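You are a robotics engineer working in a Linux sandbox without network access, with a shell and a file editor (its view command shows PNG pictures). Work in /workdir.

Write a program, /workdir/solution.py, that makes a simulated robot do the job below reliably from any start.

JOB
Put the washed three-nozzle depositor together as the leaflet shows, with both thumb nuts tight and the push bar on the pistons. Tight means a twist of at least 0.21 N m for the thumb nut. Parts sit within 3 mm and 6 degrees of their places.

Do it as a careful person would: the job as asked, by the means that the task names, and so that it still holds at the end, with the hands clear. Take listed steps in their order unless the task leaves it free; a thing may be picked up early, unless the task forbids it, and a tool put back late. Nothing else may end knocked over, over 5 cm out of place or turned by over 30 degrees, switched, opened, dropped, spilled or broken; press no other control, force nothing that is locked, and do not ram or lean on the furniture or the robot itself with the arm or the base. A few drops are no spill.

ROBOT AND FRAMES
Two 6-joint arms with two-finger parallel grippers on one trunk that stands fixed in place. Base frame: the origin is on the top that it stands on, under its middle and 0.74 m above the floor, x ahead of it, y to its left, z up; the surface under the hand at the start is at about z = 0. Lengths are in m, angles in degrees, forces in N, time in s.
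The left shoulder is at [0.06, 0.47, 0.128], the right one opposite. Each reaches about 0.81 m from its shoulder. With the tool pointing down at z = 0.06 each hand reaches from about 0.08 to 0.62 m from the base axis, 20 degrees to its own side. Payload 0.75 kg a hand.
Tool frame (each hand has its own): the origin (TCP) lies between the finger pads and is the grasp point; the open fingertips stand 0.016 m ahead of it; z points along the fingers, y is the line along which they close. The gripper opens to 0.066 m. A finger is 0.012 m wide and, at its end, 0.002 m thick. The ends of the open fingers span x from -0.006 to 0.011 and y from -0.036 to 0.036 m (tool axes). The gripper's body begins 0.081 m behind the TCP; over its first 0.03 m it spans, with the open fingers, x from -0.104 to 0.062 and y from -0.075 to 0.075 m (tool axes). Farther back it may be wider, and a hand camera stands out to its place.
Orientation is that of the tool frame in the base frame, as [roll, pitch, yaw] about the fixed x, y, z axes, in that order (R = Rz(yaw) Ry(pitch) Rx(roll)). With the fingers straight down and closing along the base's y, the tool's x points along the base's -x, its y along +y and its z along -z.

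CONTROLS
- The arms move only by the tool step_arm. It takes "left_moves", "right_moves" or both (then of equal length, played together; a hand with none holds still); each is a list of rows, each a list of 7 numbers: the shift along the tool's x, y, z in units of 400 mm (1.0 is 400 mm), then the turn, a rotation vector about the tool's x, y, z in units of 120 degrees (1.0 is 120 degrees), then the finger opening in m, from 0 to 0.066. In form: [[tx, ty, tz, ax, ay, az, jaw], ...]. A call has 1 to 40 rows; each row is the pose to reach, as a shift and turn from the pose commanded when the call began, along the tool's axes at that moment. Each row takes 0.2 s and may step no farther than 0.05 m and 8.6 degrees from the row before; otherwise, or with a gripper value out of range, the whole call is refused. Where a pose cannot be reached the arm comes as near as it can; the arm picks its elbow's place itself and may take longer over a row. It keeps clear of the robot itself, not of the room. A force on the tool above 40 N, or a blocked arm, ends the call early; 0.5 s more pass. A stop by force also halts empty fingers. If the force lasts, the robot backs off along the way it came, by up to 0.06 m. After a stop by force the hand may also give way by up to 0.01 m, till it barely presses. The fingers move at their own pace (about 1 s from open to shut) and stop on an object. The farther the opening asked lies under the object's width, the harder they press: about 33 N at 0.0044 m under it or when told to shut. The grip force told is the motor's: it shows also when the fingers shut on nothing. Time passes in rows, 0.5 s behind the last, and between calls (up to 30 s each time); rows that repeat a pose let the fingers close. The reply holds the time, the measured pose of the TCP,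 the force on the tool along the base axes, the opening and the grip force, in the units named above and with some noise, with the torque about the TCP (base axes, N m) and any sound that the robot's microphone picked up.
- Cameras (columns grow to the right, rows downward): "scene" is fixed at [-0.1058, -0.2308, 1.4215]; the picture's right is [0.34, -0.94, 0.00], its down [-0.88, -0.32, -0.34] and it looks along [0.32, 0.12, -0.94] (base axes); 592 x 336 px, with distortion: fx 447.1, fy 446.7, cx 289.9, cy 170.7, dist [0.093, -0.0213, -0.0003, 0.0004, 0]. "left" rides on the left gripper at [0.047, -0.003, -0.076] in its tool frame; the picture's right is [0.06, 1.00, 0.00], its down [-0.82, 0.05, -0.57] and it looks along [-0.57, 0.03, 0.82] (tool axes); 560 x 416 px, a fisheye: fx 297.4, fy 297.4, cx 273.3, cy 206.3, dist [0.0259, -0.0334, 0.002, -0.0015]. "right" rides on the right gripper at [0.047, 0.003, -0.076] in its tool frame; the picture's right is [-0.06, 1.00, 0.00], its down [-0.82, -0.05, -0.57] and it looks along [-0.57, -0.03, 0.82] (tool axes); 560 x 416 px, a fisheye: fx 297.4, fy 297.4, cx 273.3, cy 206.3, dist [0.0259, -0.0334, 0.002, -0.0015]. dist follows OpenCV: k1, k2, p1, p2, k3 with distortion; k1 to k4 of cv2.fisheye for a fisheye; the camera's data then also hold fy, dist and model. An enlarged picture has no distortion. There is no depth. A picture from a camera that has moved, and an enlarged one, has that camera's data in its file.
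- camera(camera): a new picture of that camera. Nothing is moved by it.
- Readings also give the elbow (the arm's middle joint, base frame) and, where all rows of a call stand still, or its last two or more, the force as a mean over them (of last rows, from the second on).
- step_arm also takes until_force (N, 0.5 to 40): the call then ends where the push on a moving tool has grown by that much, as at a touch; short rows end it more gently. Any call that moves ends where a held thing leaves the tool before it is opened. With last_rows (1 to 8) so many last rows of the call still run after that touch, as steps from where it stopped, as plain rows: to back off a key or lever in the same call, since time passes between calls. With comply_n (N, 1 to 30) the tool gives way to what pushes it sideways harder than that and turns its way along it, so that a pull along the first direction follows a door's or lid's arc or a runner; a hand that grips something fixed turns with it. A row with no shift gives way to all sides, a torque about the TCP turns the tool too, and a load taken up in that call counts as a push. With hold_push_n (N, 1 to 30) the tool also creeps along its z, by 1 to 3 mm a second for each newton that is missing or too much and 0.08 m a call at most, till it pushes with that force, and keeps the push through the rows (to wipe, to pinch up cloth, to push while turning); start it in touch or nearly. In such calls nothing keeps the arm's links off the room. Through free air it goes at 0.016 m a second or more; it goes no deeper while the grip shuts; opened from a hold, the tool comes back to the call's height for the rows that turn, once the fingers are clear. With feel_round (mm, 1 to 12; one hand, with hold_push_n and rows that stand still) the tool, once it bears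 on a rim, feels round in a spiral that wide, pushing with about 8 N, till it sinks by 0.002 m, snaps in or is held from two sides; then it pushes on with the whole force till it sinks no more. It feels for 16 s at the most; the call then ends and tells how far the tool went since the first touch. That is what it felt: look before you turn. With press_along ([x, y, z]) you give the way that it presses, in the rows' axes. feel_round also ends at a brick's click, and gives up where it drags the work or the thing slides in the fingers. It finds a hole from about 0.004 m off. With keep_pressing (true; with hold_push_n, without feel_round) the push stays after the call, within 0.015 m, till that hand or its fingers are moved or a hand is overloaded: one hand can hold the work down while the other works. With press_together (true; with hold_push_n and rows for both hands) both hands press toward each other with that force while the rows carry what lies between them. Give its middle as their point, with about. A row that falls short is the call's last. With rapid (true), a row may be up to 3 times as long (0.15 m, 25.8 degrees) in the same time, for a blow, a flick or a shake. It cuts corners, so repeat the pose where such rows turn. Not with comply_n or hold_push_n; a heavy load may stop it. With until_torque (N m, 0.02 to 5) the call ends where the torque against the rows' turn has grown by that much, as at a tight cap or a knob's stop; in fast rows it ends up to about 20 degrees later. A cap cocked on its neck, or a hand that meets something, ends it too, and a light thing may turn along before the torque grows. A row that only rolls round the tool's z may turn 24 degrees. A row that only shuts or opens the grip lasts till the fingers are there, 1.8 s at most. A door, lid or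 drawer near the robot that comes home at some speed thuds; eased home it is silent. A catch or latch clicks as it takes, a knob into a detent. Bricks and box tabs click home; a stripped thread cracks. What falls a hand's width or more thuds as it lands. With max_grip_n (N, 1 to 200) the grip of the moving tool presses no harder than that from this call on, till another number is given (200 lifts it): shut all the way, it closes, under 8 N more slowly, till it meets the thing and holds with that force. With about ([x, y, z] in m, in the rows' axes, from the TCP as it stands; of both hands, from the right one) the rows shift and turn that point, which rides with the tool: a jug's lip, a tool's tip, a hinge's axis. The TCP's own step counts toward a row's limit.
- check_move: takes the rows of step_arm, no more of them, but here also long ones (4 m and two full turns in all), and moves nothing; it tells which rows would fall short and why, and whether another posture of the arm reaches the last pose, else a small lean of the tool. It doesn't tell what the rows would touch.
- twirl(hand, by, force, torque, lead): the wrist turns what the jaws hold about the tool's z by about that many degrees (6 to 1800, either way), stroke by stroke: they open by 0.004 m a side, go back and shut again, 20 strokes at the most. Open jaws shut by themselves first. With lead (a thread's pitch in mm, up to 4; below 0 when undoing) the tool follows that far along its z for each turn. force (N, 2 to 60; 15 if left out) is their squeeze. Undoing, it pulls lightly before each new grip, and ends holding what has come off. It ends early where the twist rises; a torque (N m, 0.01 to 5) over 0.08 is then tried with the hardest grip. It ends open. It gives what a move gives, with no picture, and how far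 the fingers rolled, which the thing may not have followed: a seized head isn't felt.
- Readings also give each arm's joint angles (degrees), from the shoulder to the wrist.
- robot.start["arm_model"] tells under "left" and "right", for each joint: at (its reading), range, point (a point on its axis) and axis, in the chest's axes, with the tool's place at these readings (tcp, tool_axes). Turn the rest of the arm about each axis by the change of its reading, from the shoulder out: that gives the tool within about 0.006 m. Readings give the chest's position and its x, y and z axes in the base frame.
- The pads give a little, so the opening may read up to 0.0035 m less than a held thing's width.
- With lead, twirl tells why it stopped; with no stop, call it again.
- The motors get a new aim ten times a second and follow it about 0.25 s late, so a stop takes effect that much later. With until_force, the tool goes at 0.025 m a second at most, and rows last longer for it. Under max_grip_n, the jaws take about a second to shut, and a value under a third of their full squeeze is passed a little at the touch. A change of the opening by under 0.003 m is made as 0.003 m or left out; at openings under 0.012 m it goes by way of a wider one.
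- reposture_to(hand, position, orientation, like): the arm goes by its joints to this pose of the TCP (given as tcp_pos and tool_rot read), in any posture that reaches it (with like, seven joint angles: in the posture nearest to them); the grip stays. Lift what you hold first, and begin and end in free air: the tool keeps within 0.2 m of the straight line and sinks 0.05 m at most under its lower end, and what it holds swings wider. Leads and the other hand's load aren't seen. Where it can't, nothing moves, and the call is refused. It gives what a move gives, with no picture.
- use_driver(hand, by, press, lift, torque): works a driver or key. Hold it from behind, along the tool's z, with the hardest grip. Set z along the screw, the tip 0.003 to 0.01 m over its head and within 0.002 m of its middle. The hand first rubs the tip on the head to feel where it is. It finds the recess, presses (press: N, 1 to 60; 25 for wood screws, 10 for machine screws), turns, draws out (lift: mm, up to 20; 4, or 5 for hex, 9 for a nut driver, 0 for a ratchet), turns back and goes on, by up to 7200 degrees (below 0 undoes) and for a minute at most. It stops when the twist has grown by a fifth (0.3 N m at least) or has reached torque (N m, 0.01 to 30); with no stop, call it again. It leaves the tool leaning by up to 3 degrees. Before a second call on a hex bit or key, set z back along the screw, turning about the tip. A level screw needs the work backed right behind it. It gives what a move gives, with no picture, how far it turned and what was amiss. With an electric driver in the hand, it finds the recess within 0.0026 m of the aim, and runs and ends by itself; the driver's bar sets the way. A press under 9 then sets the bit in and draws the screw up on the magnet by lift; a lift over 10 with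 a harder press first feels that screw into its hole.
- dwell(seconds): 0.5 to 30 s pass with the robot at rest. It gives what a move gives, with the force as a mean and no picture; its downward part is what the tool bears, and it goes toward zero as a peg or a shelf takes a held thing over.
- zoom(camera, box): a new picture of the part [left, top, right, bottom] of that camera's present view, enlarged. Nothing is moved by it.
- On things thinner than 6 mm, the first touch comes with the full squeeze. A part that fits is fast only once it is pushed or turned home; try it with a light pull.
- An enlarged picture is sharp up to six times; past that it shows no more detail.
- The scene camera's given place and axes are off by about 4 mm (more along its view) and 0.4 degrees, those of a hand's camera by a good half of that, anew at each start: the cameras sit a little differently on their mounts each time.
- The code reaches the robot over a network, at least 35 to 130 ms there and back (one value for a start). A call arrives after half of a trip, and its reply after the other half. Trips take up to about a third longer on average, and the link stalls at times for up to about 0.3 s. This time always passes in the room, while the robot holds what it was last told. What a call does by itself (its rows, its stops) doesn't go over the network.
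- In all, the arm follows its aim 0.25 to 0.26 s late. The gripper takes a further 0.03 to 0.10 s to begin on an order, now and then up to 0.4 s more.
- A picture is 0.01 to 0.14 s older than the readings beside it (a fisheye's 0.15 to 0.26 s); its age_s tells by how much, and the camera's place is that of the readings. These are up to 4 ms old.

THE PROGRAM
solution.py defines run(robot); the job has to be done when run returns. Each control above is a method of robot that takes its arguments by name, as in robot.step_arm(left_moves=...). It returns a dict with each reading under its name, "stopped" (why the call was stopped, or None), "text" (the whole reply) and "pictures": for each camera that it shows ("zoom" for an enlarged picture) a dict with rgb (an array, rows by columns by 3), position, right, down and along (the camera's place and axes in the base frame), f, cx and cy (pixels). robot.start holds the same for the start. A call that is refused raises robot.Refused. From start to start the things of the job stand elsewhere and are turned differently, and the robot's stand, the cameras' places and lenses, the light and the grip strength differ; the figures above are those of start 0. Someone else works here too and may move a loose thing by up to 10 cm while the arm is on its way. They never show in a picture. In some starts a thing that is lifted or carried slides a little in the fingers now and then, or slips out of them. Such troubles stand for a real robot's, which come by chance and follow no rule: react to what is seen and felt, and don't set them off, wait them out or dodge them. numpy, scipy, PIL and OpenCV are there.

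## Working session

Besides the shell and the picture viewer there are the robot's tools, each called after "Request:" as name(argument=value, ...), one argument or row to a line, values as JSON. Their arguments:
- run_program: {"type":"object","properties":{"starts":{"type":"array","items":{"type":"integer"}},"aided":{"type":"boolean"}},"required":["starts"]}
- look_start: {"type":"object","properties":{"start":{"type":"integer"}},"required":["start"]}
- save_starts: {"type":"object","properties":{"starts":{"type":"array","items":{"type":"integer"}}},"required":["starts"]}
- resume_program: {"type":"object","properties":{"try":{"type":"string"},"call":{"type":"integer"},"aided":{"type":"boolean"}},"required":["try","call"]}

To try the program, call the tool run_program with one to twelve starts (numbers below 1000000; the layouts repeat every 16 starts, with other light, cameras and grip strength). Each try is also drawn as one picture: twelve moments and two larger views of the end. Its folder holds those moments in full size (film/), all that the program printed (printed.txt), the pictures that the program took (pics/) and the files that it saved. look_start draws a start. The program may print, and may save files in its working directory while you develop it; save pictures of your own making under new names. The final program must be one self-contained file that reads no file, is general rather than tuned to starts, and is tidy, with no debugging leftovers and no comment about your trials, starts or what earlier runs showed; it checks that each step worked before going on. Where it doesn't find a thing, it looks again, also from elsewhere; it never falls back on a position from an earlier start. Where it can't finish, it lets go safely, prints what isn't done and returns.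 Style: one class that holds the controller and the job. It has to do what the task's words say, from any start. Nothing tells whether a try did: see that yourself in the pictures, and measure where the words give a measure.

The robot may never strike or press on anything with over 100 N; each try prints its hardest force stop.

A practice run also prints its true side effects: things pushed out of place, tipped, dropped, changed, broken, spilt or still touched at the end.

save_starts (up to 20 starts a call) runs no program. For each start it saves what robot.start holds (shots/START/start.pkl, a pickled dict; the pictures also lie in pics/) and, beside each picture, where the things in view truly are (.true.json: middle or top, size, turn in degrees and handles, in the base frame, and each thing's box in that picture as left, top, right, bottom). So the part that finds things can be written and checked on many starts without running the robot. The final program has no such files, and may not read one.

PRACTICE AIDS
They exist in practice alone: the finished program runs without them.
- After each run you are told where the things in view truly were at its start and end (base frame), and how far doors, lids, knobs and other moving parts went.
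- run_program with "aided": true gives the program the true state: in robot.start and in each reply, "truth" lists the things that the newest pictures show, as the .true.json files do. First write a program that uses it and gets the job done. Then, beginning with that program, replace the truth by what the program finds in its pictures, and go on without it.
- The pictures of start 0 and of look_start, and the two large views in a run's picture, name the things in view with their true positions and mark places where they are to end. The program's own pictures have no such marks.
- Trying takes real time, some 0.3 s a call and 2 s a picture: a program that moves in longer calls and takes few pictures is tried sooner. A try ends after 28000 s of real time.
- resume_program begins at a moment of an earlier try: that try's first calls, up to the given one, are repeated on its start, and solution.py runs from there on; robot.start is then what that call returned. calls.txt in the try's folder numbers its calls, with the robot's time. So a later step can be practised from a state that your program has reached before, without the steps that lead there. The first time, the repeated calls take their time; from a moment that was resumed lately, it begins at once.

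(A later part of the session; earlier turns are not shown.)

```bash
cd /workdir/dev && cat a_geom.py b_parts.py d_arm.py f_grips.py
```

```text
import collections
import functools
import itertools

import cv2
import numpy as np
from scipy.spatial import ConvexHull
from scipy.spatial.transform import Rotation

MM = 0.001
DEG = np.pi / 180
X, Y, Z = np.eye(3)


class Record:
    def __init__(self, **fields):
        self.__dict__.update(fields)


class Setback(Exception):
    """Something went otherwise than planned: the job has to take stock before it goes on."""


# ---------------------------------------------------------------- poses

def unit(v):
    v = np.asarray(v, float)
    return v / np.maximum(np.linalg.norm(v, axis=-1, keepdims=True), 1e-12)


def turn(vector):
    return cv2.Rodrigues(np.asarray(vector, float))[0]


def turn_vector(R):
    return Rotation.from_matrix(R).as_rotvec()


def pose(p=(0, 0, 0), R=np.eye(3)):
    T = np.eye(4)
    T[:3, :3], T[:3, 3] = R, p
    return T


def inverse(T):
    return pose(-T[:3, :3].T @ T[:3, 3], T[:3, :3].T)


def apply(T, points):
    return np.asarray(points, float) @ T[:3, :3].T + T[:3, 3]


def shifted(T, offset):
    return pose(T[:3, 3] + offset, T[:3, :3])


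def nudged(T, step):
    """T moved by step[:3] and turned about its own origin by step[3:], both in the outer axes."""
    return pose(T[:3, 3] + step[:3], turn(step[3:]) @ T[:3, :3])


def step_between(A, B):
    """The step with nudged(A, step) == B."""
    return np.r_[B[:3, 3] - A[:3, 3], turn_vector(B[:3, :3] @ A[:3, :3].T)]


def carried(a, b):
    """Takes a body's step about the point a to the same step about the point b."""
    rates = np.eye(6)
    rates[:3, 3:] = np.cross(np.eye(3), b - a).T
    return rates


def swing(a, b):
    """The shortest rotation that takes direction a to direction b."""
    axis = np.cross(a, b)
    if np.linalg.norm(axis) < 1e-9:
        axis = 1e-9 * unit(np.cross(a, X if abs(a[0]) < 0.9 else Y))
    return turn(unit(axis) * np.arctan2(np.linalg.norm(axis), np.dot(a, b)))


def angle(a, b):
    return float(np.arctan2(np.linalg.norm(np.cross(a, b)), np.dot(a, b)))


def flat_pose(x, y, yaw, z=0.0):
    return pose((x, y, z), turn(Z * yaw))


def yaw_of(T):
    return float(np.arctan2(T[1, 0], T[0, 0]))


# ---------------------------------------------------------------- shapes (drawn in mm)
# A shape is a table of short edge pieces, for fitting to pictures, and a list of convex
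# solids, for occlusion and clearance. A row of the table holds the piece's middle, its
# span, the normals of its two faces, the direction out of its ink, the ink, and whether
# it shows as an outline, as a crease or as both.

ANY, RED, BLUE, DARK, BAND = range(5)
OUTLINE, CREASE = 1, 2


def edge_rows(a, b, n1, n2, out, ink, shows, spacing=2.5):
    count = np.ceil(np.linalg.norm(b - a, axis=1) / spacing - 0.013).astype(int).clip(0)
    i = np.repeat(np.arange(len(a)), count)
    along = (np.arange(len(i)) - (np.cumsum(count) - count)[i] + 0.5) / count[i]
    return np.column_stack([(a[i] + (b - a)[i] * along[:, None]) * MM, (b - a)[i] / count[i, None] * MM,
                            n1[i], n2[i], unit(out[i]), np.full(len(i), ink), np.full(len(i), shows)])


def rounded_rectangle(half_x, half_y, radius, centre=(0, 0)):
    a = np.concatenate([np.linspace(k, k + 1, 7) for k in range(4)]) * np.pi / 2
    normal = np.column_stack([np.cos(a), np.sin(a)])
    corner = np.repeat([[1, 1], [-1, 1], [-1, -1], [1, -1]], 7, axis=0) * [half_x - radius, half_y - radius]
    return corner + radius * normal + centre, normal


def circle(centre=(0, 0), hole=False, sides=48):
    """An outline of no size: the offsets of a profile round it are radii (negative ones for a hole)."""
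    a = np.arange(sides) * 2 * np.pi / sides
    return np.tile(np.asarray(centre, float), (sides, 1)), np.column_stack([np.cos(a), np.sin(a)]) * (-1 if hole else 1)


def sweep(outline, profile, ink=ANY, creases=(), hidden=(), spacing=2.5):
    """Edges of a wall with the profile [(offset, z), ...], from the bottom up, drawn round an outline."""
    points, normal = outline
    profile = np.asarray(profile, float)
    rings = [np.column_stack([points + offset * normal, np.full(len(points), z)]) for offset, z in profile]
    slopes = np.vstack([[1, 0], unit(np.diff(profile, axis=0)), [-1, 0]])
    between = unit(normal + np.roll(normal, -1, axis=0))
    faces = [np.column_stack([dz * between, np.full(len(points), -dr)]) for dr, dz in slopes]
    rows = []
    for k, ring in enumerate(rings):
        convex = slopes[k, 0] * slopes[k + 1, 1] - slopes[k, 1] * slopes[k + 1, 0] > 0
        piece = (ring, np.roll(ring, -1, axis=0), faces[k], faces[k + 1], faces[k] + faces[k + 1])
        if convex and k not in hidden:
            rows.append(edge_rows(*piece, ink, OUTLINE, spacing))
        if k in creases:
            rows.append(edge_rows(*piece, ANY, CREASE, spacing))
        if k and profile[k, 1] - profile[k - 1, 1] > 2 and np.cross(np.r_[ring[1, :2] - ring[0, :2], 0], faces[k][0])[2] < 0:
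            before = np.roll(faces[k], 1, axis=0)
            rows.append(edge_rows(rings[k - 1], ring, before, faces[k], before + faces[k], ink, OUTLINE, spacing))
    return np.vstack(rows)


def painted(radius, z, out, ink, facing=None):
    """The border of a painted band on a cylinder (out: +1 or -1 along z), or of a disc facing up."""
    radial = np.column_stack([circle()[1], np.zeros(48)])
    ring = radial * radius + Z * z
    between = unit(radial + np.roll(radial, -1, axis=0))
    normal = between if facing is None else np.tile(facing, (48, 1))
    away = np.tile(Z * out, (48, 1)) if facing is None else between * out
    return edge_rows(ring, np.roll(ring, -1, axis=0), normal, normal, away, ink, CREASE)


def polyhedron(corners, ink=ANY, shows=OUTLINE, spacing=2.5):
    corners = np.asarray(corners, float)
    hull = ConvexHull(corners)
    normals = hull.equations[:, :3]
    found = [(*np.delete(hull.simplices[i], k), i, j) for i in range(len(normals))
             for k, j in enumerate(hull.neighbors[i]) if i < j and normals[i] @ normals[j] < 0.9999]
    a, b, i, j = np.array(found).T
    return edge_rows(corners[a], corners[b], normals[i], normals[j], normals[i] + normals[j], ink, shows, spacing)


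def solid(corners, holes=()):
    """A convex solid; holes are (x, y, radius) of bores along z."""
    corners = np.asarray(corners, float) * MM
    planes = np.unique(ConvexHull(corners).equations.round(7), axis=0)
    centre = (corners.min(axis=0) + corners.max(axis=0)) / 2
    return Record(planes=planes, corners=corners, holes=np.reshape(holes, (-1, 3)) * MM,
                  centre=centre, radius=np.linalg.norm(corners - centre, axis=1).max())


def box(xs, ys, zs):
    return list(itertools.product(xs, ys, zs))


def cone(r0, z0, r1, z1, centre=(0, 0), sides=16):
    ring = circle(sides=sides)[1]
    return np.vstack([np.column_stack([ring * r + centre, np.full(sides, z)]) for r, z in ((r0, z0), (r1, z1))])


def slab(half_x, half_y, radius, z0, z1, centre=(0, 0)):
    points = rounded_rectangle(half_x, half_y, radius, centre)[0].reshape(4, 7, 2)[:, ::3].reshape(-1, 2)
    return [(x, y, z) for x, y in points for z in (z0, z1)]


def shape(name, edges, solids, round=False, rough=0.12):
    corners = np.vstack([part.corners for part in solids])
    return Record(name=name, edges=np.vstack(edges), solids=solids, round=round, rough=rough * MM, corners=corners, height=corners[:, 2].max())


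def bevelled(z0, z1, bevel):
    return [(-bevel, z0), (0, z0 + bevel), (0, z1 - bevel), (-bevel, z1)]


def bore(radius, z0, z1, chamfer):
    return [(-radius - chamfer, z0), (-radius, z0 + chamfer), (-radius, z1 - chamfer), (-radius - chamfer, z1)]



# ---------------------------------------------------------------- the parts
# Each stands on its origin, with z up, as it does in the finished depositor.

SEATS = (-56.0, 0.0, 56.0)
STUDS = (-102.3, 102.3)
DECK, STUD_TOP, BOARD_TOP = 62.0, 171.0, 8.0


def frame_shape():
    holes = [(x, 0, 12.4) for x in SEATS]
    edges = [sweep(rounded_rectangle(116, 28.4, 3.6), bevelled(53, DECK, 0.6), creases=(2,))]
    edges += [sweep(circle((x, 0), True, 24), [(-13.3, 53), (-13.3, DECK)], creases=(1,)) for x in SEATS]
    solids = [solid(slab(116, 28.4, 3.6, 53, DECK), holes)]
    for x in STUDS:
        leg = [(x + a, b * half, z) for a in (-5.9, 5.9) for b in (-1, 1) for half, z in ((50, 11), (26.5, 53))]
        edges += [sweep(rounded_rectangle(13.2, 70, 2, (x, 0)), bevelled(0, 11, 1), creases=(2,)), polyhedron(leg),
                  sweep(circle((x, 0)), [(4, DECK + 5), (4, STUD_TOP - 1.9), (3, STUD_TOP)], hidden=(0,))]
        solids += [solid(slab(13.2, 70, 2, 0, 11, (x, 0))), solid(leg), solid(cone(4, DECK, 4, STUD_TOP, (x, 0))),
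                   solid(cone(7.5, DECK, 7.5, DECK + 5, (x, 0)))]
    return shape("frame", edges, solids)


def plate_shape():
    holes = [(x, 0, 16.2) for x in SEATS] + [(x, 0, 4.9) for x in STUDS]
    edges = [sweep(rounded_rectangle(116, 26, 7.7), bevelled(0, 8, 0.5), RED)]
    edges += [sweep(circle((x, 0), True, 24), bore(r, 0, 8, 1), RED, creases=(3,)) for x, _, r in holes]
    return shape("clamp plate", edges, [solid(slab(116, 26, 7.7, 0, 8), holes)])


def bar_shape():
    edges = [sweep(rounded_rectangle(82, 14, 10), bevelled(0, 14, 0.8), DARK)]
    edges += [sweep(circle((x, 0), True, 24), bore(4.6, 0, 14, 1.5), DARK, creases=(3,)) for x in SEATS]
    return shape("push bar", edges, [solid(slab(82, 14, 10, 0, 14), [(x, 0, 4.6) for x in SEATS])])


def nozzle_shape():
    edges = [sweep(circle(), [(5.4, 0), (11.6, 30)], hidden=(1,)),
             sweep(circle(), [(15, 30), (15, 40), (13, 44)], creases=(2,)), painted(9, 44, 1, ANY, Z)]
    solids = [solid(cone(15, 30, 15, 40)), solid(cone(15, 40, 13, 44)), solid(cone(5.4, 0, 11.6, 30))]
    return shape("nozzle", edges, solids, round=True)


def barrel_shape():
    edges = [sweep(circle(), [(19.2, 0), (20, 0.8), (20, 79.2), (19.2, 80)]),
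             painted(15.5, 0, 1, ANY, -Z), painted(15.5, 80, 1, ANY, Z)]
    for low, high in ((1.8, 6.8), (19.5, 20.5), (39.5, 40.5), (59.5, 60.5), (73.2, 78.2)):
        edges += [painted(20, low, -1, BAND), painted(20, high, 1, BAND)]
    return shape("barrel", edges, [solid(cone(20, 0, 20, 80), [(0, 0, 17)])], round=True)


def piston_shape():
    edges = [sweep(circle(), [(13, 0), (15, 2.5), (15, 15.2), (13.8, 16.2)]),
             painted(15, 8.3, -1, RED), painted(15, 9.9, 1, RED),
             sweep(circle(), [(4, 115), (4, 129.3), (1.5, 133)], hidden=(0,)),
             sweep(circle(), [(7, 16.2), (7, 115)], hidden=(0,))]
    edges[-1][:, 3:6] *= 0.5  # The rod mirrors the table, so its edges count for less.
    solids = [solid(cone(15, 0, 15, 16)), solid(cone(7, 16, 7, 115)), solid(cone(4, 115, 3.5, 132))]
    return shape("piston", edges, solids, round=True)


def nut_shape():
    edges = [sweep(circle(), [(13.6, 4.7), (14.6, 5.7), (14.6, 16), (13.6, 17)], DARK, creases=(1, 2)),
             sweep(circle(), [(8, 0), (8, 5)], creases=(0,), hidden=(1,)), painted(4.2, 17, 1, DARK, Z), painted(4.2, 0, 1, ANY, -Z)]
    return shape("thumb nut", edges, [solid(cone(15, 5, 15, 17)), solid(cone(8, 0, 8, 5))], round=True, rough=0.45)


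RACK = [(x, -12.0) for x in (-61.7, 0, 61.7)]


def left_drainer_shape():
    edges = [sweep(rounded_rectangle(100, 110, 12), bevelled(0, BOARD_TOP, 1), BLUE),
             sweep(rounded_rectangle(95, 21, 2, (0, -12)), bevelled(42, 48, 0.7))]
    solids = [solid(slab(100, 110, 12, 0, BOARD_TOP)), solid(slab(95, 21, 2, 42, 48, (0, -12)), [(x, y, 12.4) for x, y in RACK])]
    solids += [solid(box((x - 4, x + 4), (-33, 9), (BOARD_TOP, 42))) for x in (-91, 91)]
    solids += [solid(cone(3.5, BOARD_TOP, 3.5, 16, (x, -78))) for x in (-40, 40)]
    for x in (-67, 0, 67):
        edges.append(sweep(circle((x, 68), False, 24), [(14.5, BOARD_TOP), (14.5, 13), (12.5, 16)], hidden=(0,), creases=(2,)))
        solids.append(solid(cone(14.5, BOARD_TOP, 14.5, 16, (x, 68))))
    return shape("barrel drainer", edges, solids)


def right_drainer_shape():
    edges = [sweep(rounded_rectangle(125, 110, 12), bevelled(0, BOARD_TOP, 1), BLUE)]
    solids = [solid(slab(125, 110, 12, 0, BOARD_TOP))]
    for x in (-70, 0, 70):
        edges.append(sweep(circle((x, 72), False, 24), [(19, BOARD_TOP), (19, 18)], hidden=(0,), creases=(1,)))
        solids.append(solid(cone(19, BOARD_TOP, 19, 18, (x, 72)), [(x, 72, 16)]))
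    return shape("piston drainer", edges, solids)


def leaflet_shape():
    corners = [(x, y, z) for x in (-210, 210) for y, z in ((-93, 0), (59, 266), (61, 264), (-90, 0))]
    return shape("leaflet", [polyhedron(corners)], [solid(corners + box((-210, 210), (97,), (0,)))])


FRAME, PLATE, BAR = frame_shape(), plate_shape(), bar_shape()
NOZZLE, BARREL, PISTON, NUT = nozzle_shape(), barrel_shape(), piston_shape(), nut_shape()
LEFT_DRAINER, RIGHT_DRAINER, LEAFLET = left_drainer_shape(), right_drainer_shape(), leaflet_shape()

# The robot's own mast, which leans back, its arms' bases, the room that it keeps round them, and the corners of the free table top.
MAST = shape("mast", [np.zeros((0, 17))], [solid(cone(57, 0, 57, 70)), solid(box((-35, 35), (-35, 35), (0,)) + box((-330, 20), (-35, 35), (800,)))])
BASES = shape("bases", [np.zeros((0, 17))], [solid(cone(r, 0, r, z, (60, y))) for y in (-470, 470) for r, z in ((106, 22), (70, 160))])
KEEP_OUT = shape("keep-out", [np.zeros((0, 17))], [solid(np.add(box((-105, 105), (-50, 50), (-50, 90)) + box((-50, 50), (-105, 105), (-50, 90)),
                                                                (60, y, 0))) for y in (-470, 470)])
WORK_LOW, WORK_HIGH = np.array([-0.05, -0.55]), np.array([0.72, 0.63])

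# The hand, in the tool's axes. A finger's y is counted from its gripping plane.
TIP, PAD_MIDDLE, WIDE_OPEN = 16.0, 3.4, 66.0
FINGER = [box((-1.3, 8.3), (0, 2.2), (TIP,)) + box((-19, 18), (5, 25), (-33,)),
          box((-19, 18), (5, 25), (-33,)) + box((-24, 29), (6, 26), (-46, -58)) + box((-20, 20), (8, 42), (-81,))]
FINGER_OUTLINE = [((8.55, 2.23, TIP), (16.33, 21.51, -25), (1, 1, 1)), ((8.1, 0, TIP), (-1.3, 0, TIP), (0, -1, 1)),
                  ((-1.3, 0, TIP), (-23.6, 6.24, -45), (-1, -1, 0))]


@functools.lru_cache(maxsize=64)
def hand_shape(opening):
    """What a hand's camera sees of its own hand at an opening in mm."""
    edges, solids = [], [solid(box((-22, 22), (-75, 75), (-115, -71)))]
    for side in (-1, 1):
        solids += [solid((np.array(piece) + Y * opening / 2) * (1, side, 1)) for piece in FINGER]
        a, b, out = np.array(FINGER_OUTLINE).transpose(1, 0, 2)
        a, b = (a + 0.1 * (b - a) + Y * opening / 2) * (1, side, 1), (b - 0.1 * (b - a) + Y * opening / 2) * (1, side, 1)
        out = out * (1, side, 1)
        edges.append(edge_rows(a, b, out, -out, out, DARK, OUTLINE, 1.0))
    return shape("hand", edges, solids)


@functools.lru_cache(maxsize=64)
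def hand_balls(opening):
    """Balls that fill the hand at an opening in mm: rows of x, y, z, radius and the gap that each should keep."""
    balls = [(x, y, -93, 14) for x in (-8, 8) for y in (-63, -42, -21, 0, 21, 42, 63)]
    balls += [(x, y, z, 22) for x, z in ((-45, -115), (-80, -117), (-104, -123)) for y in (-6, 6)]
    balls += [(44, 0, -92, 18)] + [(0, 0, z, 35) for z in (-140, -170, -200)]
    for side, depth in itertools.product((-1, 1), (1.1, 4, 8, 13, 20, 28, 38, 49, 62, 74, 88)):
        low_x, high_x, low_y, high_y = (np.interp(depth, (0, 49, 62, 74, 88), bound) for bound in (
            (-1.3, -19, -24, -24, -20), (8.3, 18, 29, 29, 20), (0, 5, 6, 6, 8), (2.2, 25, 26, 26, 34)))
        radius = min((high_y - low_y) / 2, 6)
        balls += [(x, side * (opening / 2 + y), TIP - depth, radius)
                  for x in np.linspace(low_x + radius, high_x - radius, 3) for y in {low_y + radius, high_y - radius}]
    balls = np.unique(np.round(balls, 3), axis=0)
    return np.column_stack([balls, np.interp(TIP - balls[:, 2], (0, 30, 100, 200), (1.5, 2.5, 5, 12))]) * MM


# ---------------------------------------------------------------- the arms
# Joints: waist, shoulder, elbow, forearm roll, wrist pitch, wrist roll. These functions take arrays of any shape.

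UPPER_ARM, FOREARM, WRIST_TO_TOOL, KINK = 0.3059, 0.30, 0.20, 11.31 * DEG
LOWEST = np.array([-150, -95, 23, -168, 12, -170]) * DEG
HIGHEST = np.array([150, 66, 150, 168, 121, 170]) * DEG
TOOL_AXES = np.array([[0.0, 0, 1], [0, 1, 0], [-1, 0, 0]])
DOWN = np.diag([-1.0, 1, -1])
NO_MOVE = np.array([0.04, 0.08, 0.08, 0.1, 0.1, 0.15]) * DEG


def about(axis, angles):
    angles = np.asarray(angles, float)[..., None, None]
    cross = np.cross(np.eye(3), axis)
    return np.eye(3) + np.sin(angles) * cross + (1 - np.cos(angles)) * (cross @ cross)


def poses(p, R):
    T = np.zeros(np.broadcast_shapes(np.shape(p)[:-1], R.shape[:-2]) + (4, 4))
    T[..., :3, :3], T[..., :3, 3], T[..., 3, 3] = R, p, 1
    return T


def linkage(shoulder, q):
    """The tool's pose, the elbow, the wrist and the joints' axes."""
    waist = about(Z, q[..., 0])
    elbow = shoulder + (waist @ about(Y, q[..., 1] + KINK))[..., 2] * UPPER_ARM
    forearm = waist @ about(Y, q[..., 1] + q[..., 2] - np.pi / 2) @ about(X, q[..., 3])
    wrist = elbow + forearm[..., 0] * FOREARM
    R = forearm @ about(Y, q[..., 4]) @ about(X, q[..., 5]) @ TOOL_AXES
    axes = np.stack([waist[..., 2], waist[..., 1], waist[..., 1], forearm[..., 0], forearm[..., 1], R[..., 2]], axis=-2)
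    return Record(tool=poses(wrist + R[..., 2] * WRIST_TO_TOOL, R), elbow=elbow, wrist=wrist, axes=axes)


def joints_for(shoulder, T):
    """The joints that put the tool at T; beyond its reach the arm comes out straight, which is past its limits."""
    x, y, z = np.moveaxis(T[..., :3, 3] - T[..., :3, 2] * WRIST_TO_TOOL - shoulder, -1, 0)
    bend = np.arccos(np.clip((x * x + y * y + z * z - UPPER_ARM ** 2 - FOREARM ** 2) / (2 * UPPER_ARM * FOREARM), -1, 1))
    waist, elbow = np.arctan2(y, x), bend + KINK
    lean = np.arctan2(np.hypot(x, y), z) - np.arctan2(FOREARM * np.sin(bend), UPPER_ARM + FOREARM * np.cos(bend)) - KINK
    M = about(Y, np.pi / 2 - lean - elbow) @ about(Z, -waist) @ T[..., :3, :3] @ TOOL_AXES.T
    return np.stack([waist, lean, elbow, np.arctan2(M[..., 1, 0], -M[..., 2, 0]), np.arccos(M[..., 0, 0].clip(-1, 1)),
                     np.arctan2(M[..., 0, 1], M[..., 0, 2])], axis=-1)


def gravity_torques(shoulder, arm):
    """What the arm's weight puts on each joint, in N m."""
    hand = arm.tool[..., :3, 3] - 0.1 * arm.tool[..., :3, 2] - 0.02 * arm.tool[..., :3, 0]
    upper, fore = 0.7 * arm.elbow + 0.3 * shoulder, 0.4 * arm.elbow + 0.6 * arm.wrist
    at_wrist = 0.9 * (hand - arm.wrist)
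    at_elbow = 0.9 * (hand - arm.elbow) + 0.75 * (fore - arm.elbow)
    at_shoulder = 0.9 * (hand - shoulder) + 0.75 * (fore - shoulder) + 0.8 * (upper - shoulder)
    moments = np.stack([at_shoulder, at_shoulder, at_elbow, at_wrist, at_wrist, at_wrist], axis=-2)
    return (np.cross(moments, -9.8 * Z) * arm.axes).sum(axis=-1)


def friction_lag(shoulder, q):
    """How far each joint stays behind its command."""
    load = abs(gravity_torques(shoulder, linkage(shoulder, q))[1])
    return np.array([0.1, 0.42 + 0.08 * load, 0.42, 0.18, 0.24, 0.16]) * DEG


def strain(q):
    """A cost for postures near the joints' limits, infinite beyond them, and for a stretched arm, which is unsteady."""
    room = np.minimum(q - LOWEST, HIGHEST - q)
    cost = ((1 - room / (np.array([10, 10, 22, 50, 16, 20]) * DEG)).clip(0) ** 2).sum(axis=-1)
    cost = cost + ((60 * DEG - q[..., 2]).clip(0) / (18 * DEG)) ** 2
    return np.where(room.min(axis=-1) < 0, np.inf, cost + 0.1 * q[..., 3] ** 2 + 0.02 * q[..., 5] ** 2)


def body_balls(shoulder, q, balls):
    """The balls of a hand, given in its tool's axes, and of its forearm, placed in the world."""
    arm = linkage(shoulder, q)
    centres = balls[:, :3] @ np.swapaxes(arm.tool[..., :3, :3], -1, -2) + arm.tool[..., None, :3, 3]
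    along = np.linspace(0.15, 1, 6)[:, None]
    forearm = arm.wrist[..., None, :] * (1 - along) + arm.elbow[..., None, :] * along
    return np.concatenate([centres, forearm], axis=-2), np.vstack([balls[:, 3:], np.tile([0.035, 0.015], (6, 1))])


def gaps(points, T, form, within):
    """Distances from points to a shape, good where they are less than within (one number, or one for each point)."""
    local = T[:3, :3].T @ points.reshape(-1, 3).T - (T[:3, 3] @ T[:3, :3])[:, None]
    distance = np.broadcast_to(within, points.shape[:-1]).flatten()
    near = np.flatnonzero(outside_of(local, form.corners) < distance)
    local = local[:, near]
    for part in form.solids if len(near) else ():
        close = outside_of(local, part.corners) < distance[near]
        to_part = (part.planes[:, :3] @ local[:, close] + part.planes[:, 3:]).max(axis=0, initial=-1)
        distance[near[close]] = np.minimum(distance[near[close]], to_part)
    return distance.reshape(points.shape[:-1])


def outside_of(columns, corners):
    """How far points, given as columns, lie outside the box round the corners."""
    low, high = corners.min(axis=0)[:, None], corners.max(axis=0)[:, None]
    return (np.abs(columns - (low + high) / 2) - (high - low) / 2).max(axis=0)


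def rows_needed(shoulder, a, b, shift, rotation):
    """Into how many steps the way between two postures must be cut to keep each under a shift and a rotation."""
    tools = linkage(shoulder, np.linspace(a, b, 5)).tool
    steps = np.array([step_between(A, B) for A, B in zip(tools, tools[1:])])
    return 1 + int(4 * max(np.linalg.norm(steps[:, :3], axis=1).max() / shift, np.linalg.norm(steps[:, 3:], axis=1).max() / rotation))


def rows_between(shoulder, a, b):
    return list(np.linspace(a, b, 1 + rows_needed(shoulder, a, b, 0.048, 8.4 * DEG))[1:])


def eased(a, b, shoulder):
    """Postures from a to b that slow down toward the end, where the arm would else cut the corner."""
    count = rows_needed(shoulder, a, b, 0.04, 7.6 * DEG)
    steps = np.r_[0.5, np.ones(count - 1), 0.4, 0.1]
    return [a + (b - a) * share for share in np.cumsum(steps) / steps.sum()]


# ---------------------------------------------------------------- ways to hold the parts

def grips_for(width, opening, top, pinches, tilts, offset=PAD_MIDDLE):
    """Grips across a part's y. A pinch is (x, z) on the part, how deep it lies in the fingers, and a cost."""
    grips = []
    for (x, z, depth, cost), tilt in itertools.product(pinches, np.radians(tilts)):
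        R = turn(Y * tilt) @ DOWN
        tool = pose((np.array([x, 0, z]) - R @ (offset, 0, TIP - depth)) * MM, R)
        back = depth + max((top - z) * np.cos(tilt), -z * np.cos(tilt)) + 0.5 * width * abs(np.sin(tilt)) + 10
        grips.append(Record(tilt=tilt, tool=tool, pinch=np.array([offset, 0, TIP - depth]) * MM, back=back * MM,
                            width=width * MM, opening=opening * MM, cost=cost + 0.8 * tilt ** 2 - 0.1 * tilt))
    return grips


def balls_of(form):
    """Balls that stand for a carried part: its solids' middles and rims."""
    points = form.edges[:, :3]
    points = points[np.unique((points / 0.012).round(), axis=0, return_index=True)[1]]
    return np.column_stack([points, np.full(len(points), 2 * MM), np.full(len(points), 2 * MM)])


GRIPS = {
    "frame": grips_for(57, 66, 62, [(x, 56, 8, abs(x) / 100) for x in (-28, -14, 0, 14, 28)], (-30, -15, 0, 15, 30)),
    "nozzle": grips_for(30, 46, 44, [(0, 36, 4, 0), (0, 38, 3, 0.3)], range(-150, 151, 15)),
    "barrel": grips_for(40, 51, 80, [(0, 64, 8, 0), (0, 48, 7, 0.2), (0, 68, 2, 0.8)], range(-90, 91, 15)),
    "clamp plate": grips_for(52, 66, 8, [(0, 4, 7, 0)], range(-40, 41, 10)),
    "thumb nut": grips_for(30, 46, 17, [(0, 11, 4, 0)], range(-150, 151, 15), offset=0),
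    "piston": grips_for(14, 34, 132, [(0, 104, 8, 0), (0, 96, 4, 0.2), (0, 60, 4, 0.4), (0, 36, 4, 0.6)], range(-135, 136, 15)),
    "push bar": grips_for(28, 48, 14, [(0, 8, 6, 0)], range(-40, 41, 10)),
}
RESTING_TILTS = {NOZZLE: (72,), BARREL: (0, 90), PLATE: (0,), NUT: (0, 90), PISTON: (0, 95.5), BAR: (0,)}
NUT_MIDDLE, NUT_GRIP, PITCH, THREAD = 11 * MM, 22 * MM, 1.25 * MM, 7.5 * MM
SNUG, TIGHT = 0.14, 0.35


def way_out(tools):
    """For tool poses: a backward shift, nearly level, that draws a part out from under something."""
    level = -tools[..., :3, 2] * (1, 1, 0)
    return 0.05 * level / np.linalg.norm(level, axis=-1, keepdims=True).clip(0.2) + Z * 0.012


def spins_of(form):
    """The turns about its own z that leave a shape as it was."""
    return poses(np.zeros(3), about(Z, np.radians(np.arange(0, 360, 15 if form.round else 180))))


def rests_of(form, tilts):
    """The poses in which a part is set down on the table at these tilts, with its middle over the origin."""
    rests = []
    for tilt in tilts:
        for heading in range(0, 360 if tilt else 1 if form.round else 180, 45):
            R = turn(Z * heading * DEG) @ turn(Y * tilt * DEG)
            rests.append(pose((*-R[:2, 2] * form.height / 2, -(form.corners @ R[2]).min()), R))
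    return np.array(rests)


def spread_of(shift, tilt):
    """A covariance from standard deviations in mm and degrees."""
    return np.diag(np.r_[np.broadcast_to(shift, 3) * MM, np.broadcast_to(tilt, 3) * DEG] ** 2)


def axial_pose(foot, axis):
    """The pose of a round part, with its x in the upright plane through its axis."""
    side = unit(np.cross(Z, axis)) if angle(axis, Z) % np.pi > 1e-3 else Y
    side = unit(side - axis * (side @ axis))
    return pose(foot, np.column_stack([np.cross(side, axis), side, axis]))


def squeezed(form, T, grip):
    """A part's pose in the tool's axes once the fingers have shut on it and drawn it to their middle."""
    pinched = apply(inverse(T), grip.pinch) * (not form.round, 0, 1)
    axis = T[:3, 2] if form.round else T[:3, 1]
    R = swing(axis, unit(axis * (1, 0, 1)) if form.round else Y * np.sign(axis[1])) @ T[:3, :3]
    return pose(apply(T, pinched) * (1, 0, 1) - R @ pinched, R)
```

```bash
cd /workdir/dev && cat g_core.py
```

```text
# ---------------------------------------------------------------- the controller and the job

MODEL_ERROR = spread_of(0.2, 0.1)
DRIFT = spread_of(1.2, 0.25)
ARM_ERROR = np.diag(np.r_[np.radians([1.3, 1.5, 1.5, 3, 2.5, 2.5, 0, 0.1, 0.15, 0.5, 0.5, 0]) ** 2, np.diag(DRIFT)])
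LANDMARKS = LEFT_DRAINER.name, RIGHT_DRAINER.name, FRAME.name
SEEN, WELL_SEEN = 0.36, 0.52
EMPTY = 3 * MM
RELAY, UNSEEN = 1.5, 8
SHORT = "out of reach"
OVERLOOK = 0.3
SPOTS = [(0.34, 0.13), (0.48, 0.15), (0.48, 0.38), (0.34, 0.32), (0.2, 0.38), (0.18, 0.13),
         (0.34, -0.13), (0.48, -0.15), (0.48, -0.38), (0.34, -0.32), (0.2, -0.38), (0.18, -0.13)]

# What goes on the frame, in order: the part, its places along the deck, its height there,
# and how far above that it enters and is safely in.
LEAFLET_STEPS = [(NOZZLE, SEATS, 32, 30, 16), (BARREL, SEATS, DECK, 14, 7.5), (PLATE, (0,), 142, 29, 16), (NUT, STUDS, 150, 21, 15),
                 (PISTON, SEATS, 76, 74, 20), (BAR, (0,), 190, 19, 10)]


def shows(form, support):
    return support > (0.26 if form is PISTON else SEEN)


class DepositorJob:
    """One Kalman filter holds the errors of the arms and cameras and the poses of all things.

    A thing's pose is kept in its parent's axes: the world's, a tool's or the frame's.
    """

    def __init__(self, robot):
        self.robot = robot
        self.rng = np.random.default_rng(0)
        self.covariance = np.zeros((0, 0))
        self.nodes, self.things = [], []
        self.left, self.right = self.arms = [self.new_arm(name, robot.start) for name in ("left", "right")]
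        self.at_rest = True
        self.frame, self.trouble, self.tried, self.mishaps, self.looks = None, None, [], [], []
        self.seats = [Record(form=form, pose=pose(np.array([x, 0, z]) * MM), entry=entry * MM, safe=safe * MM, on_frame=True, thing=None, tries=0)
                      for form, places, z, entry, safe in LEAFLET_STEPS for x in places]

    # ------------------------------------------------------------ what is where

    def new_slot(self, covariance):
        start = len(self.covariance)
        self.covariance = np.pad(self.covariance, (0, len(covariance)))
        self.covariance[start:, start:] = covariance
        return slice(start, len(self.covariance))

    def new_node(self, form, T, covariance, parent=None):
        self.nodes.append(Record(slot=self.new_slot(covariance), form=form, pose=T, parent=parent))
        return self.nodes[-1]

    def new_arm(self, name, start):
        """Its errors are the joints' offsets, their sag under load, and a drift of the tool that is left over."""
        picture = start["pictures"][name]
        arm = Record(name=name, slot=self.new_slot(ARM_ERROR), errors=np.zeros(18),
                     shoulder=np.add(start["chest position"], start["arm_model"][name]["point"][1]),
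                     lag=np.zeros(6), jaw=WIDE_OPEN * MM, held=None, parked=False, lens=picture)
        self.read(arm, start)
        arm.q_seen = arm.aim = arm.q
        arm.mount = inverse(linkage(arm.shoulder, arm.q).tool) @ camera_pose(picture)
        arm.camera = self.new_node(None, arm.mount, spread_of(2.5, 0.3), arm)
        arm.hand = self.new_node(hand_shape(WIDE_OPEN), np.eye(4), np.zeros((6, 6)), arm)
        return arm

    def new_thing(self, form, T, covariance):
        self.things.append(self.new_node(form, T, covariance))
        return self.things[-1]

    def assume(self, thing, T, covariance, parent=None):
        """Forget what was known of a thing and take it to be at T in its parent's axes."""
        thing.pose, thing.parent = T, parent
        self.covariance[thing.slot], self.covariance[:, thing.slot] = 0, 0
        self.covariance[thing.slot, thing.slot] = covariance

    def loosen(self, thing, slack):
        self.covariance[thing.slot, thing.slot] += slack

    def forget(self, thing):
        self.things.remove(thing)
        self.nodes.remove(thing)

    def true_joints(self, arm, q):
        return q + arm.errors[:6] + arm.errors[6:12] * gravity_torques(arm.shoulder, linkage(arm.shoulder, q))

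    def joints(self, arm, T):
        """What the joints read when the tool is truly at T."""
        q = joints_for(arm.shoulder, poses(T[..., :3, 3] - arm.errors[12:15], turn(-arm.errors[15:]) @ T[..., :3, :3]))
        beyond = q[..., 2:3] < KINK + 1e-6
        return np.where(beyond, q, 2 * q - self.true_joints(arm, q))

    def located(self, node):
        """The world pose of a tool or a thing, and how it steps with the filter's state."""
        rates = np.zeros((6, len(self.covariance)))
        if hasattr(node, "shoulder"):
            links = linkage(node.shoulder, self.true_joints(node, node.q))
            pivots = np.array([node.shoulder, node.shoulder, links.elbow] + [links.wrist] * 3)
            jacobian = np.vstack([np.cross(links.axes, links.tool[:3, 3] - pivots).T, links.axes.T])
            rates[:, node.slot] = np.hstack([jacobian, jacobian * gravity_torques(node.shoulder, links), np.eye(6)])
            return nudged(links.tool, node.errors[12:]), rates
        outer, rates = (np.eye(4), rates) if node.parent is None else self.located(node.parent)
        T = outer @ node.pose
        rates = carried(outer[:3, 3], T[:3, 3]) @ rates
        rates[:, node.slot] += np.kron(np.eye(2), outer[:3, :3])
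        return T, rates

    def where(self, node):
        return self.located(node)[0]

    def seen_from(self, arm, thing):
        """The camera's pose, the thing's pose, and how the second steps against the first with the state."""
        (camera, camera_rates), (T, rates) = self.located(arm.camera), self.located(thing)
        return camera, T, rates - carried(camera[:3, 3], T[:3, 3]) @ camera_rates

    def absorb(self, arm, thing, found):
        """Update the filter with a fit of the thing in a picture from this arm."""
        in_camera = inverse(self.where(arm.camera)) @ found.seen_at
        damping = np.linalg.inv(np.eye(6) + found.information @ MODEL_ERROR)
        information, pull = damping @ found.information, damping @ found.pull
        total = np.zeros(len(self.covariance))
        for _ in range(3):
            camera, T, rates = self.seen_from(arm, thing)
            reach = self.covariance @ rates.T
            gain = reach @ np.linalg.inv(np.eye(6) + information @ rates @ reach)
            change = gain @ (pull + information @ (step_between(T, camera @ in_camera) + rates @ total)) - total
            total += change
            for each in self.arms:
                each.errors += change[each.slot]
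            for node in self.nodes:
                node.pose = nudged(node.pose, change[node.slot])
        self.covariance -= gain @ information @ reach.T
        self.covariance = (self.covariance + self.covariance.T) / 2

    # ------------------------------------------------------------ looking

    def view(self, arm, points, margin=0.08):
        """An enlarged picture that holds the points, taken once the arm is still."""
        if not self.at_rest:
            self.rest()
        local = apply(inverse(self.where(arm.camera)), points)
        slopes = local[:, :2] / np.maximum(local[:, 2:], 0.02)
        low, high = np.maximum(slopes.min(axis=0), (-1.3, -1.6)), np.minimum(slopes.max(axis=0), (1.3, 0.8))
        box = zoom_box(arm.lens, (low + high) / 2, np.clip((high - low).max() / 2 + margin, max(0.22, 0.06 / local[:, 2].mean()), 1.1))
        picture = self.robot.zoom(camera=arm.name, box=box)["pictures"]["zoom"]
        view = view_of(picture)
        view.arm, view.q, view.opening = arm, joints_for(arm.shoulder, camera_pose(picture) @ inverse(arm.mount)), arm.opening
        self.recall(view)
        return view

    def recall(self, view):
        """Take the arm to be as it was for the view. The farther it has come, the less is known of its drift."""
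        arm = view.arm
        kept = np.exp(-(np.linalg.norm((view.q - arm.q_seen) * (1, 1, 1, 0.5, 0.5, 0.3)) / 0.6) ** 2 - 0.002)
        drift = slice(arm.slot.stop - 6, arm.slot.stop)
        self.covariance[drift] *= kept
        self.covariance[:, drift] *= kept
        self.covariance[drift, drift] += (1 - kept ** 2) * DRIFT
        arm.errors[12:] *= kept
        arm.q = arm.q_seen = view.q
        arm.hand.form = hand_shape(round(view.opening / MM))

    def bodies(self, arm, but=None):
        return [(self.where(node), node.form.solids) for node in self.things + [arm.hand] if node is not but]

    def measure(self, view, arm, thing, slacks=(0,), loose=None):
        """Fit a thing in the view, letting it, or what else is named as loose, be off by each slack in turn till it fits well.

        Gives how well it fits, or None if too little of it is in sight.
        """
        camera, T, rates = self.seen_from(arm, thing)
        best, sights = None, [Record(view=view, camera=camera, bodies=self.bodies(arm, thing))]
        slot = (loose or thing).slot
        for slack in slacks:
            loosened = self.covariance.copy()
            loosened[slot, slot] += slack
            found = fit(sights, T, rates @ loosened @ rates.T + MODEL_ERROR, thing.form, self.rng)
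            if found and (best is None or found.support > best[0].support + max(0.06, 7 / found.count)):
                best = found, loosened
            if best and best[0].support > WELL_SEEN:
                break
        if best and shows(thing.form, best[0].support):
            self.covariance = best[1]
            self.absorb(arm, thing, best[0])
        return best and best[0].support

    def slacks(self, thing):
        """How a thing may have shifted unseen: a little, or a good deal."""
        if thing.parent in self.arms:
            to_origin = carried(thing.grip.pinch, thing.pose[:3, 3])
            slack = to_origin @ spread_of((1, 0.2, 1), (0.4, 1.5, 0.4)) @ to_origin.T
            return 0.25 * slack, 4 * slack, 25 * slack, 100 * slack
        if thing.parent:
            slack = spread_of((0.1, 0.1, 0.3), 0.7) if thing.form is PISTON else spread_of(0.1, 0.1)
        elif thing.form.name in LANDMARKS:
            slack = spread_of((1, 1, 0), (0, 0, 0.5))
        elif angle(thing.pose[:3, 2], Z) < 3 * DEG:
            slack = spread_of((1, 1, 0.3), (0.1, 0.1, 0.5))
        else:
            slack = spread_of((1, 1, 0.4), (0.5, 0.5, 1.2))
        return 0.25 * slack, 4 * slack, 36 * slack

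    def look(self, arm, things, points=None):
        """Take a picture of the things and fit them in turn; tells for each whether it was seen."""
        if points is None:
            points = np.vstack([apply(self.where(thing), thing.form.corners) for thing in things])
        view = self.view(arm, points)
        for landmark in self.things:
            if landmark.form.name in LANDMARKS and landmark not in things and landmark.parent is None:
                self.measure(view, arm, landmark, (0.04 * self.slacks(landmark)[0],))
        for nut in [thing for thing in things if thing.form is NUT and thing.parent is None]:
            self.find_tilt(view, arm, nut)
        return [shows(thing.form, self.measure(view, arm, thing, self.slacks(thing)) or 0) for thing in things]

    # ------------------------------------------------------------ moving

    def read(self, arm, reply):
        R = Rotation.from_euler("xyz", reply[arm.name + "_tool_rot"], degrees=True).as_matrix()
        arm.q = joints_for(arm.shoulder, pose(reply[arm.name + "_tcp_pos"], R))
        arm.opening, arm.force = reply[arm.name + "_width"], np.array(reply[arm.name + "_force"])
        arm.twist = abs(R[:, 2] @ reply[arm.name + "_ft_torque"])

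    def take(self, reply):
        for arm in self.arms:
            self.read(arm, reply)
        self.at_rest = False
        return reply["stopped"] or (SHORT if SHORT in reply["text"] else None)

    def rest(self, seconds=0.5):
        self.take(self.robot.dwell(seconds=seconds))
        self.at_rest = True

    def send(self, arm, moves, **options):
        """Command poses given in the axes of the last command; gives why the arm stopped, if it did."""
        rows = [[*map(float, T[:3, 3] / 0.4), *map(float, turn_vector(T[:3, :3]) / (120 * DEG)), arm.jaw] for T in moves]
        stopped = self.take(self.robot.step_arm(**{arm.name + "_moves": rows}, **options))
        arm.aim = joints_for(arm.shoulder, linkage(arm.shoulder, arm.aim).tool @ moves[-1])
        if stopped:
            arm.aim, arm.lag = arm.q, np.zeros(6)
        if arm.held and arm.grasp - arm.opening > 4 * MM:
            arm.grasp = arm.opening
            raise Setback(f"the {arm.held.form.name} slipped in the hand")
        return stopped

    def play(self, arm, path, afresh=True, **options):
        """Send the joints through the path, each led by its friction.

        Unless it starts afresh, what the command now lies beyond the arm is kept, as a push or a correction.
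        """
        aims, lead, before = [arm.aim if afresh else arm.q + arm.lag], arm.lag, arm.q
        for q in path:
            moves = np.abs(q - before) > NO_MOVE
            lead = np.where(moves, np.sign(q - before) * friction_lag(arm.shoulder, q), lead)
            before = np.where(moves, q, before)
            aims += rows_between(arm.shoulder, aims[-1], before + lead)
        for first in range(0, len(aims) - 1, 40):
            tools = linkage(arm.shoulder, np.array(aims[first:first + 41])).tool
            stopped = self.send(arm, inverse(tools[0]) @ tools[1:], **options)
            if stopped:
                return stopped
        arm.lag = lead
        return None

    def line(self, arm, goal, step=0.008, **options):
        """Move the tool straight to its true goal."""
        start = self.where(arm)
        way = step_between(start, goal)
        count = int(max(np.linalg.norm(way[:3]) / step, np.linalg.norm(way[3:]) / (3 * DEG))) + 1
        path = self.joints(arm, np.array([nudged(start, way * k / count) for k in range(count + 1)]))
        return self.play(arm, (path[1:] + arm.q - path[0]).clip(LOWEST - 4 * DEG, HIGHEST + 4 * DEG), **options)

    def settle(self, arm, goal, point, tolerance, tries=4):
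        """Bring a point of the tool to where the goal has it, within a tolerance along each world axis."""
        for _ in range(tries):
            if (np.abs(apply(goal, point) - apply(self.where(arm), point)) < tolerance).all():
                return True
            self.line(arm, goal, afresh=False)
        return False

    def grip(self, arm, opening, force=200):
        arm.jaw = float(opening)
        self.send(arm, [np.eye(4)], max_grip_n=force)

    def clearance(self, arm, q, balls, extra=0.0, ignore=()):
        """For postures q: the gap to the table and to each thing, in units of the gap that should be kept."""
        truly = self.true_joints(arm, q)
        centres, sizes = body_balls(arm.shoulder, truly, balls)
        radius, wanted = sizes[:, 0], sizes[:, 1] + extra
        within = radius + 2.5 * wanted
        as_read = centres + (linkage(arm.shoulder, q).tool - linkage(arm.shoulder, truly).tool)[..., None, :3, 3]
        to_bases = np.minimum(gaps(centres, np.eye(4), BASES, within), gaps(as_read, np.eye(4), KEEP_OUT, within))
        distances = [centres[..., 2], gaps(centres, np.eye(4), MAST, within), np.where(radius < 0.03, to_bases, 1)]
        distances += [(WORK_HIGH - centres[..., :2]).min(axis=-1)]
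        distances += [gaps(centres, self.where(thing), thing.form, within) for thing in self.things
                      if thing.parent is not arm and thing not in ignore]
        return np.stack([((distance - radius) / wanted).min(axis=-1) for distance in distances], axis=-1)

    def raised(self, arm, q, level):
        """The posture with the tool lifted to that level, drawn in where the arm is too short for it."""
        T = linkage(arm.shoulder, q).tool
        if T[2, 3] >= level:
            return q
        T[2, 3] = level
        wrist = T[:3, 3] - T[:3, 2] * WRIST_TO_TOOL - arm.shoulder
        room = np.sqrt(max(0.597 ** 2 - wrist[2] ** 2, 0.01))
        T[:2, 3] -= wrist[:2] * max(0, 1 - room / np.linalg.norm(wrist[:2]))
        return joints_for(arm.shoulder, T).clip(LOWEST, HIGHEST)

    def travel(self, arm, goal):
        """Go to a posture over the top of whatever is in the way, with the other arm parked."""
        for other in self.arms:
            if other is not arm:
                self.park(other)
        self.pass_over(arm, goal)
        arm.parked = False

    def park(self, arm):
        if not arm.parked:
            self.pass_over(arm, self.joints(arm, pose((0.25, 0.96 * arm.shoulder[1], 0.3), DOWN)))
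            arm.parked = True

    def bulk(self, arm):
        """The balls of a hand and of what it holds."""
        balls = hand_balls(round(max(arm.opening, arm.jaw) / MM))
        if not arm.held:
            return balls
        load = balls_of(arm.held.form)
        return np.vstack([balls, np.column_stack([apply(arm.held.pose, load[:, :3]), load[:, 3:]])])

    def pass_over(self, arm, goal):
        best = None
        for level in (0, 0.1, 0.15, 0.2, 0.25, 0.3, 0.35, 0.4):
            corners = [arm.q, self.raised(arm, arm.q, level), self.raised(arm, goal, level), goal]
            way = np.vstack([np.linspace(a, b, 2 + int(np.abs(b - a).max() / DEG)) for a, b in zip(corners, corners[1:])])
            points = linkage(arm.shoulder, way).tool[:, :3, 3]
            from_ends = np.linalg.norm(points - points[[0, -1], None], axis=2)
            room = self.clearance(arm, way, self.bulk(arm), np.minimum(0.25 * from_ends.min(axis=0), 0.02)[:, None]).min(axis=1)
            lack = (np.minimum((room[[0, -1], None].clip(max=1) + from_ends / 0.04).min(axis=0) - 0.1, 1) - room).max()
            if best is None or lack + level < best[0]:
                best = lack + level, corners
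            if lack <= 0:
                break
        corners = best[1]
        path = [q for a, b in zip(corners, corners[1:]) if np.abs(b - a).max() > 0 for q in eased(a, b, arm.shoulder)]
        stopped = self.play(arm, path) if path else None
        if stopped:
            raise Setback(f"the {arm.name} arm was stopped on its way: {stopped}")
        arm.aim = arm.q + arm.lag
```

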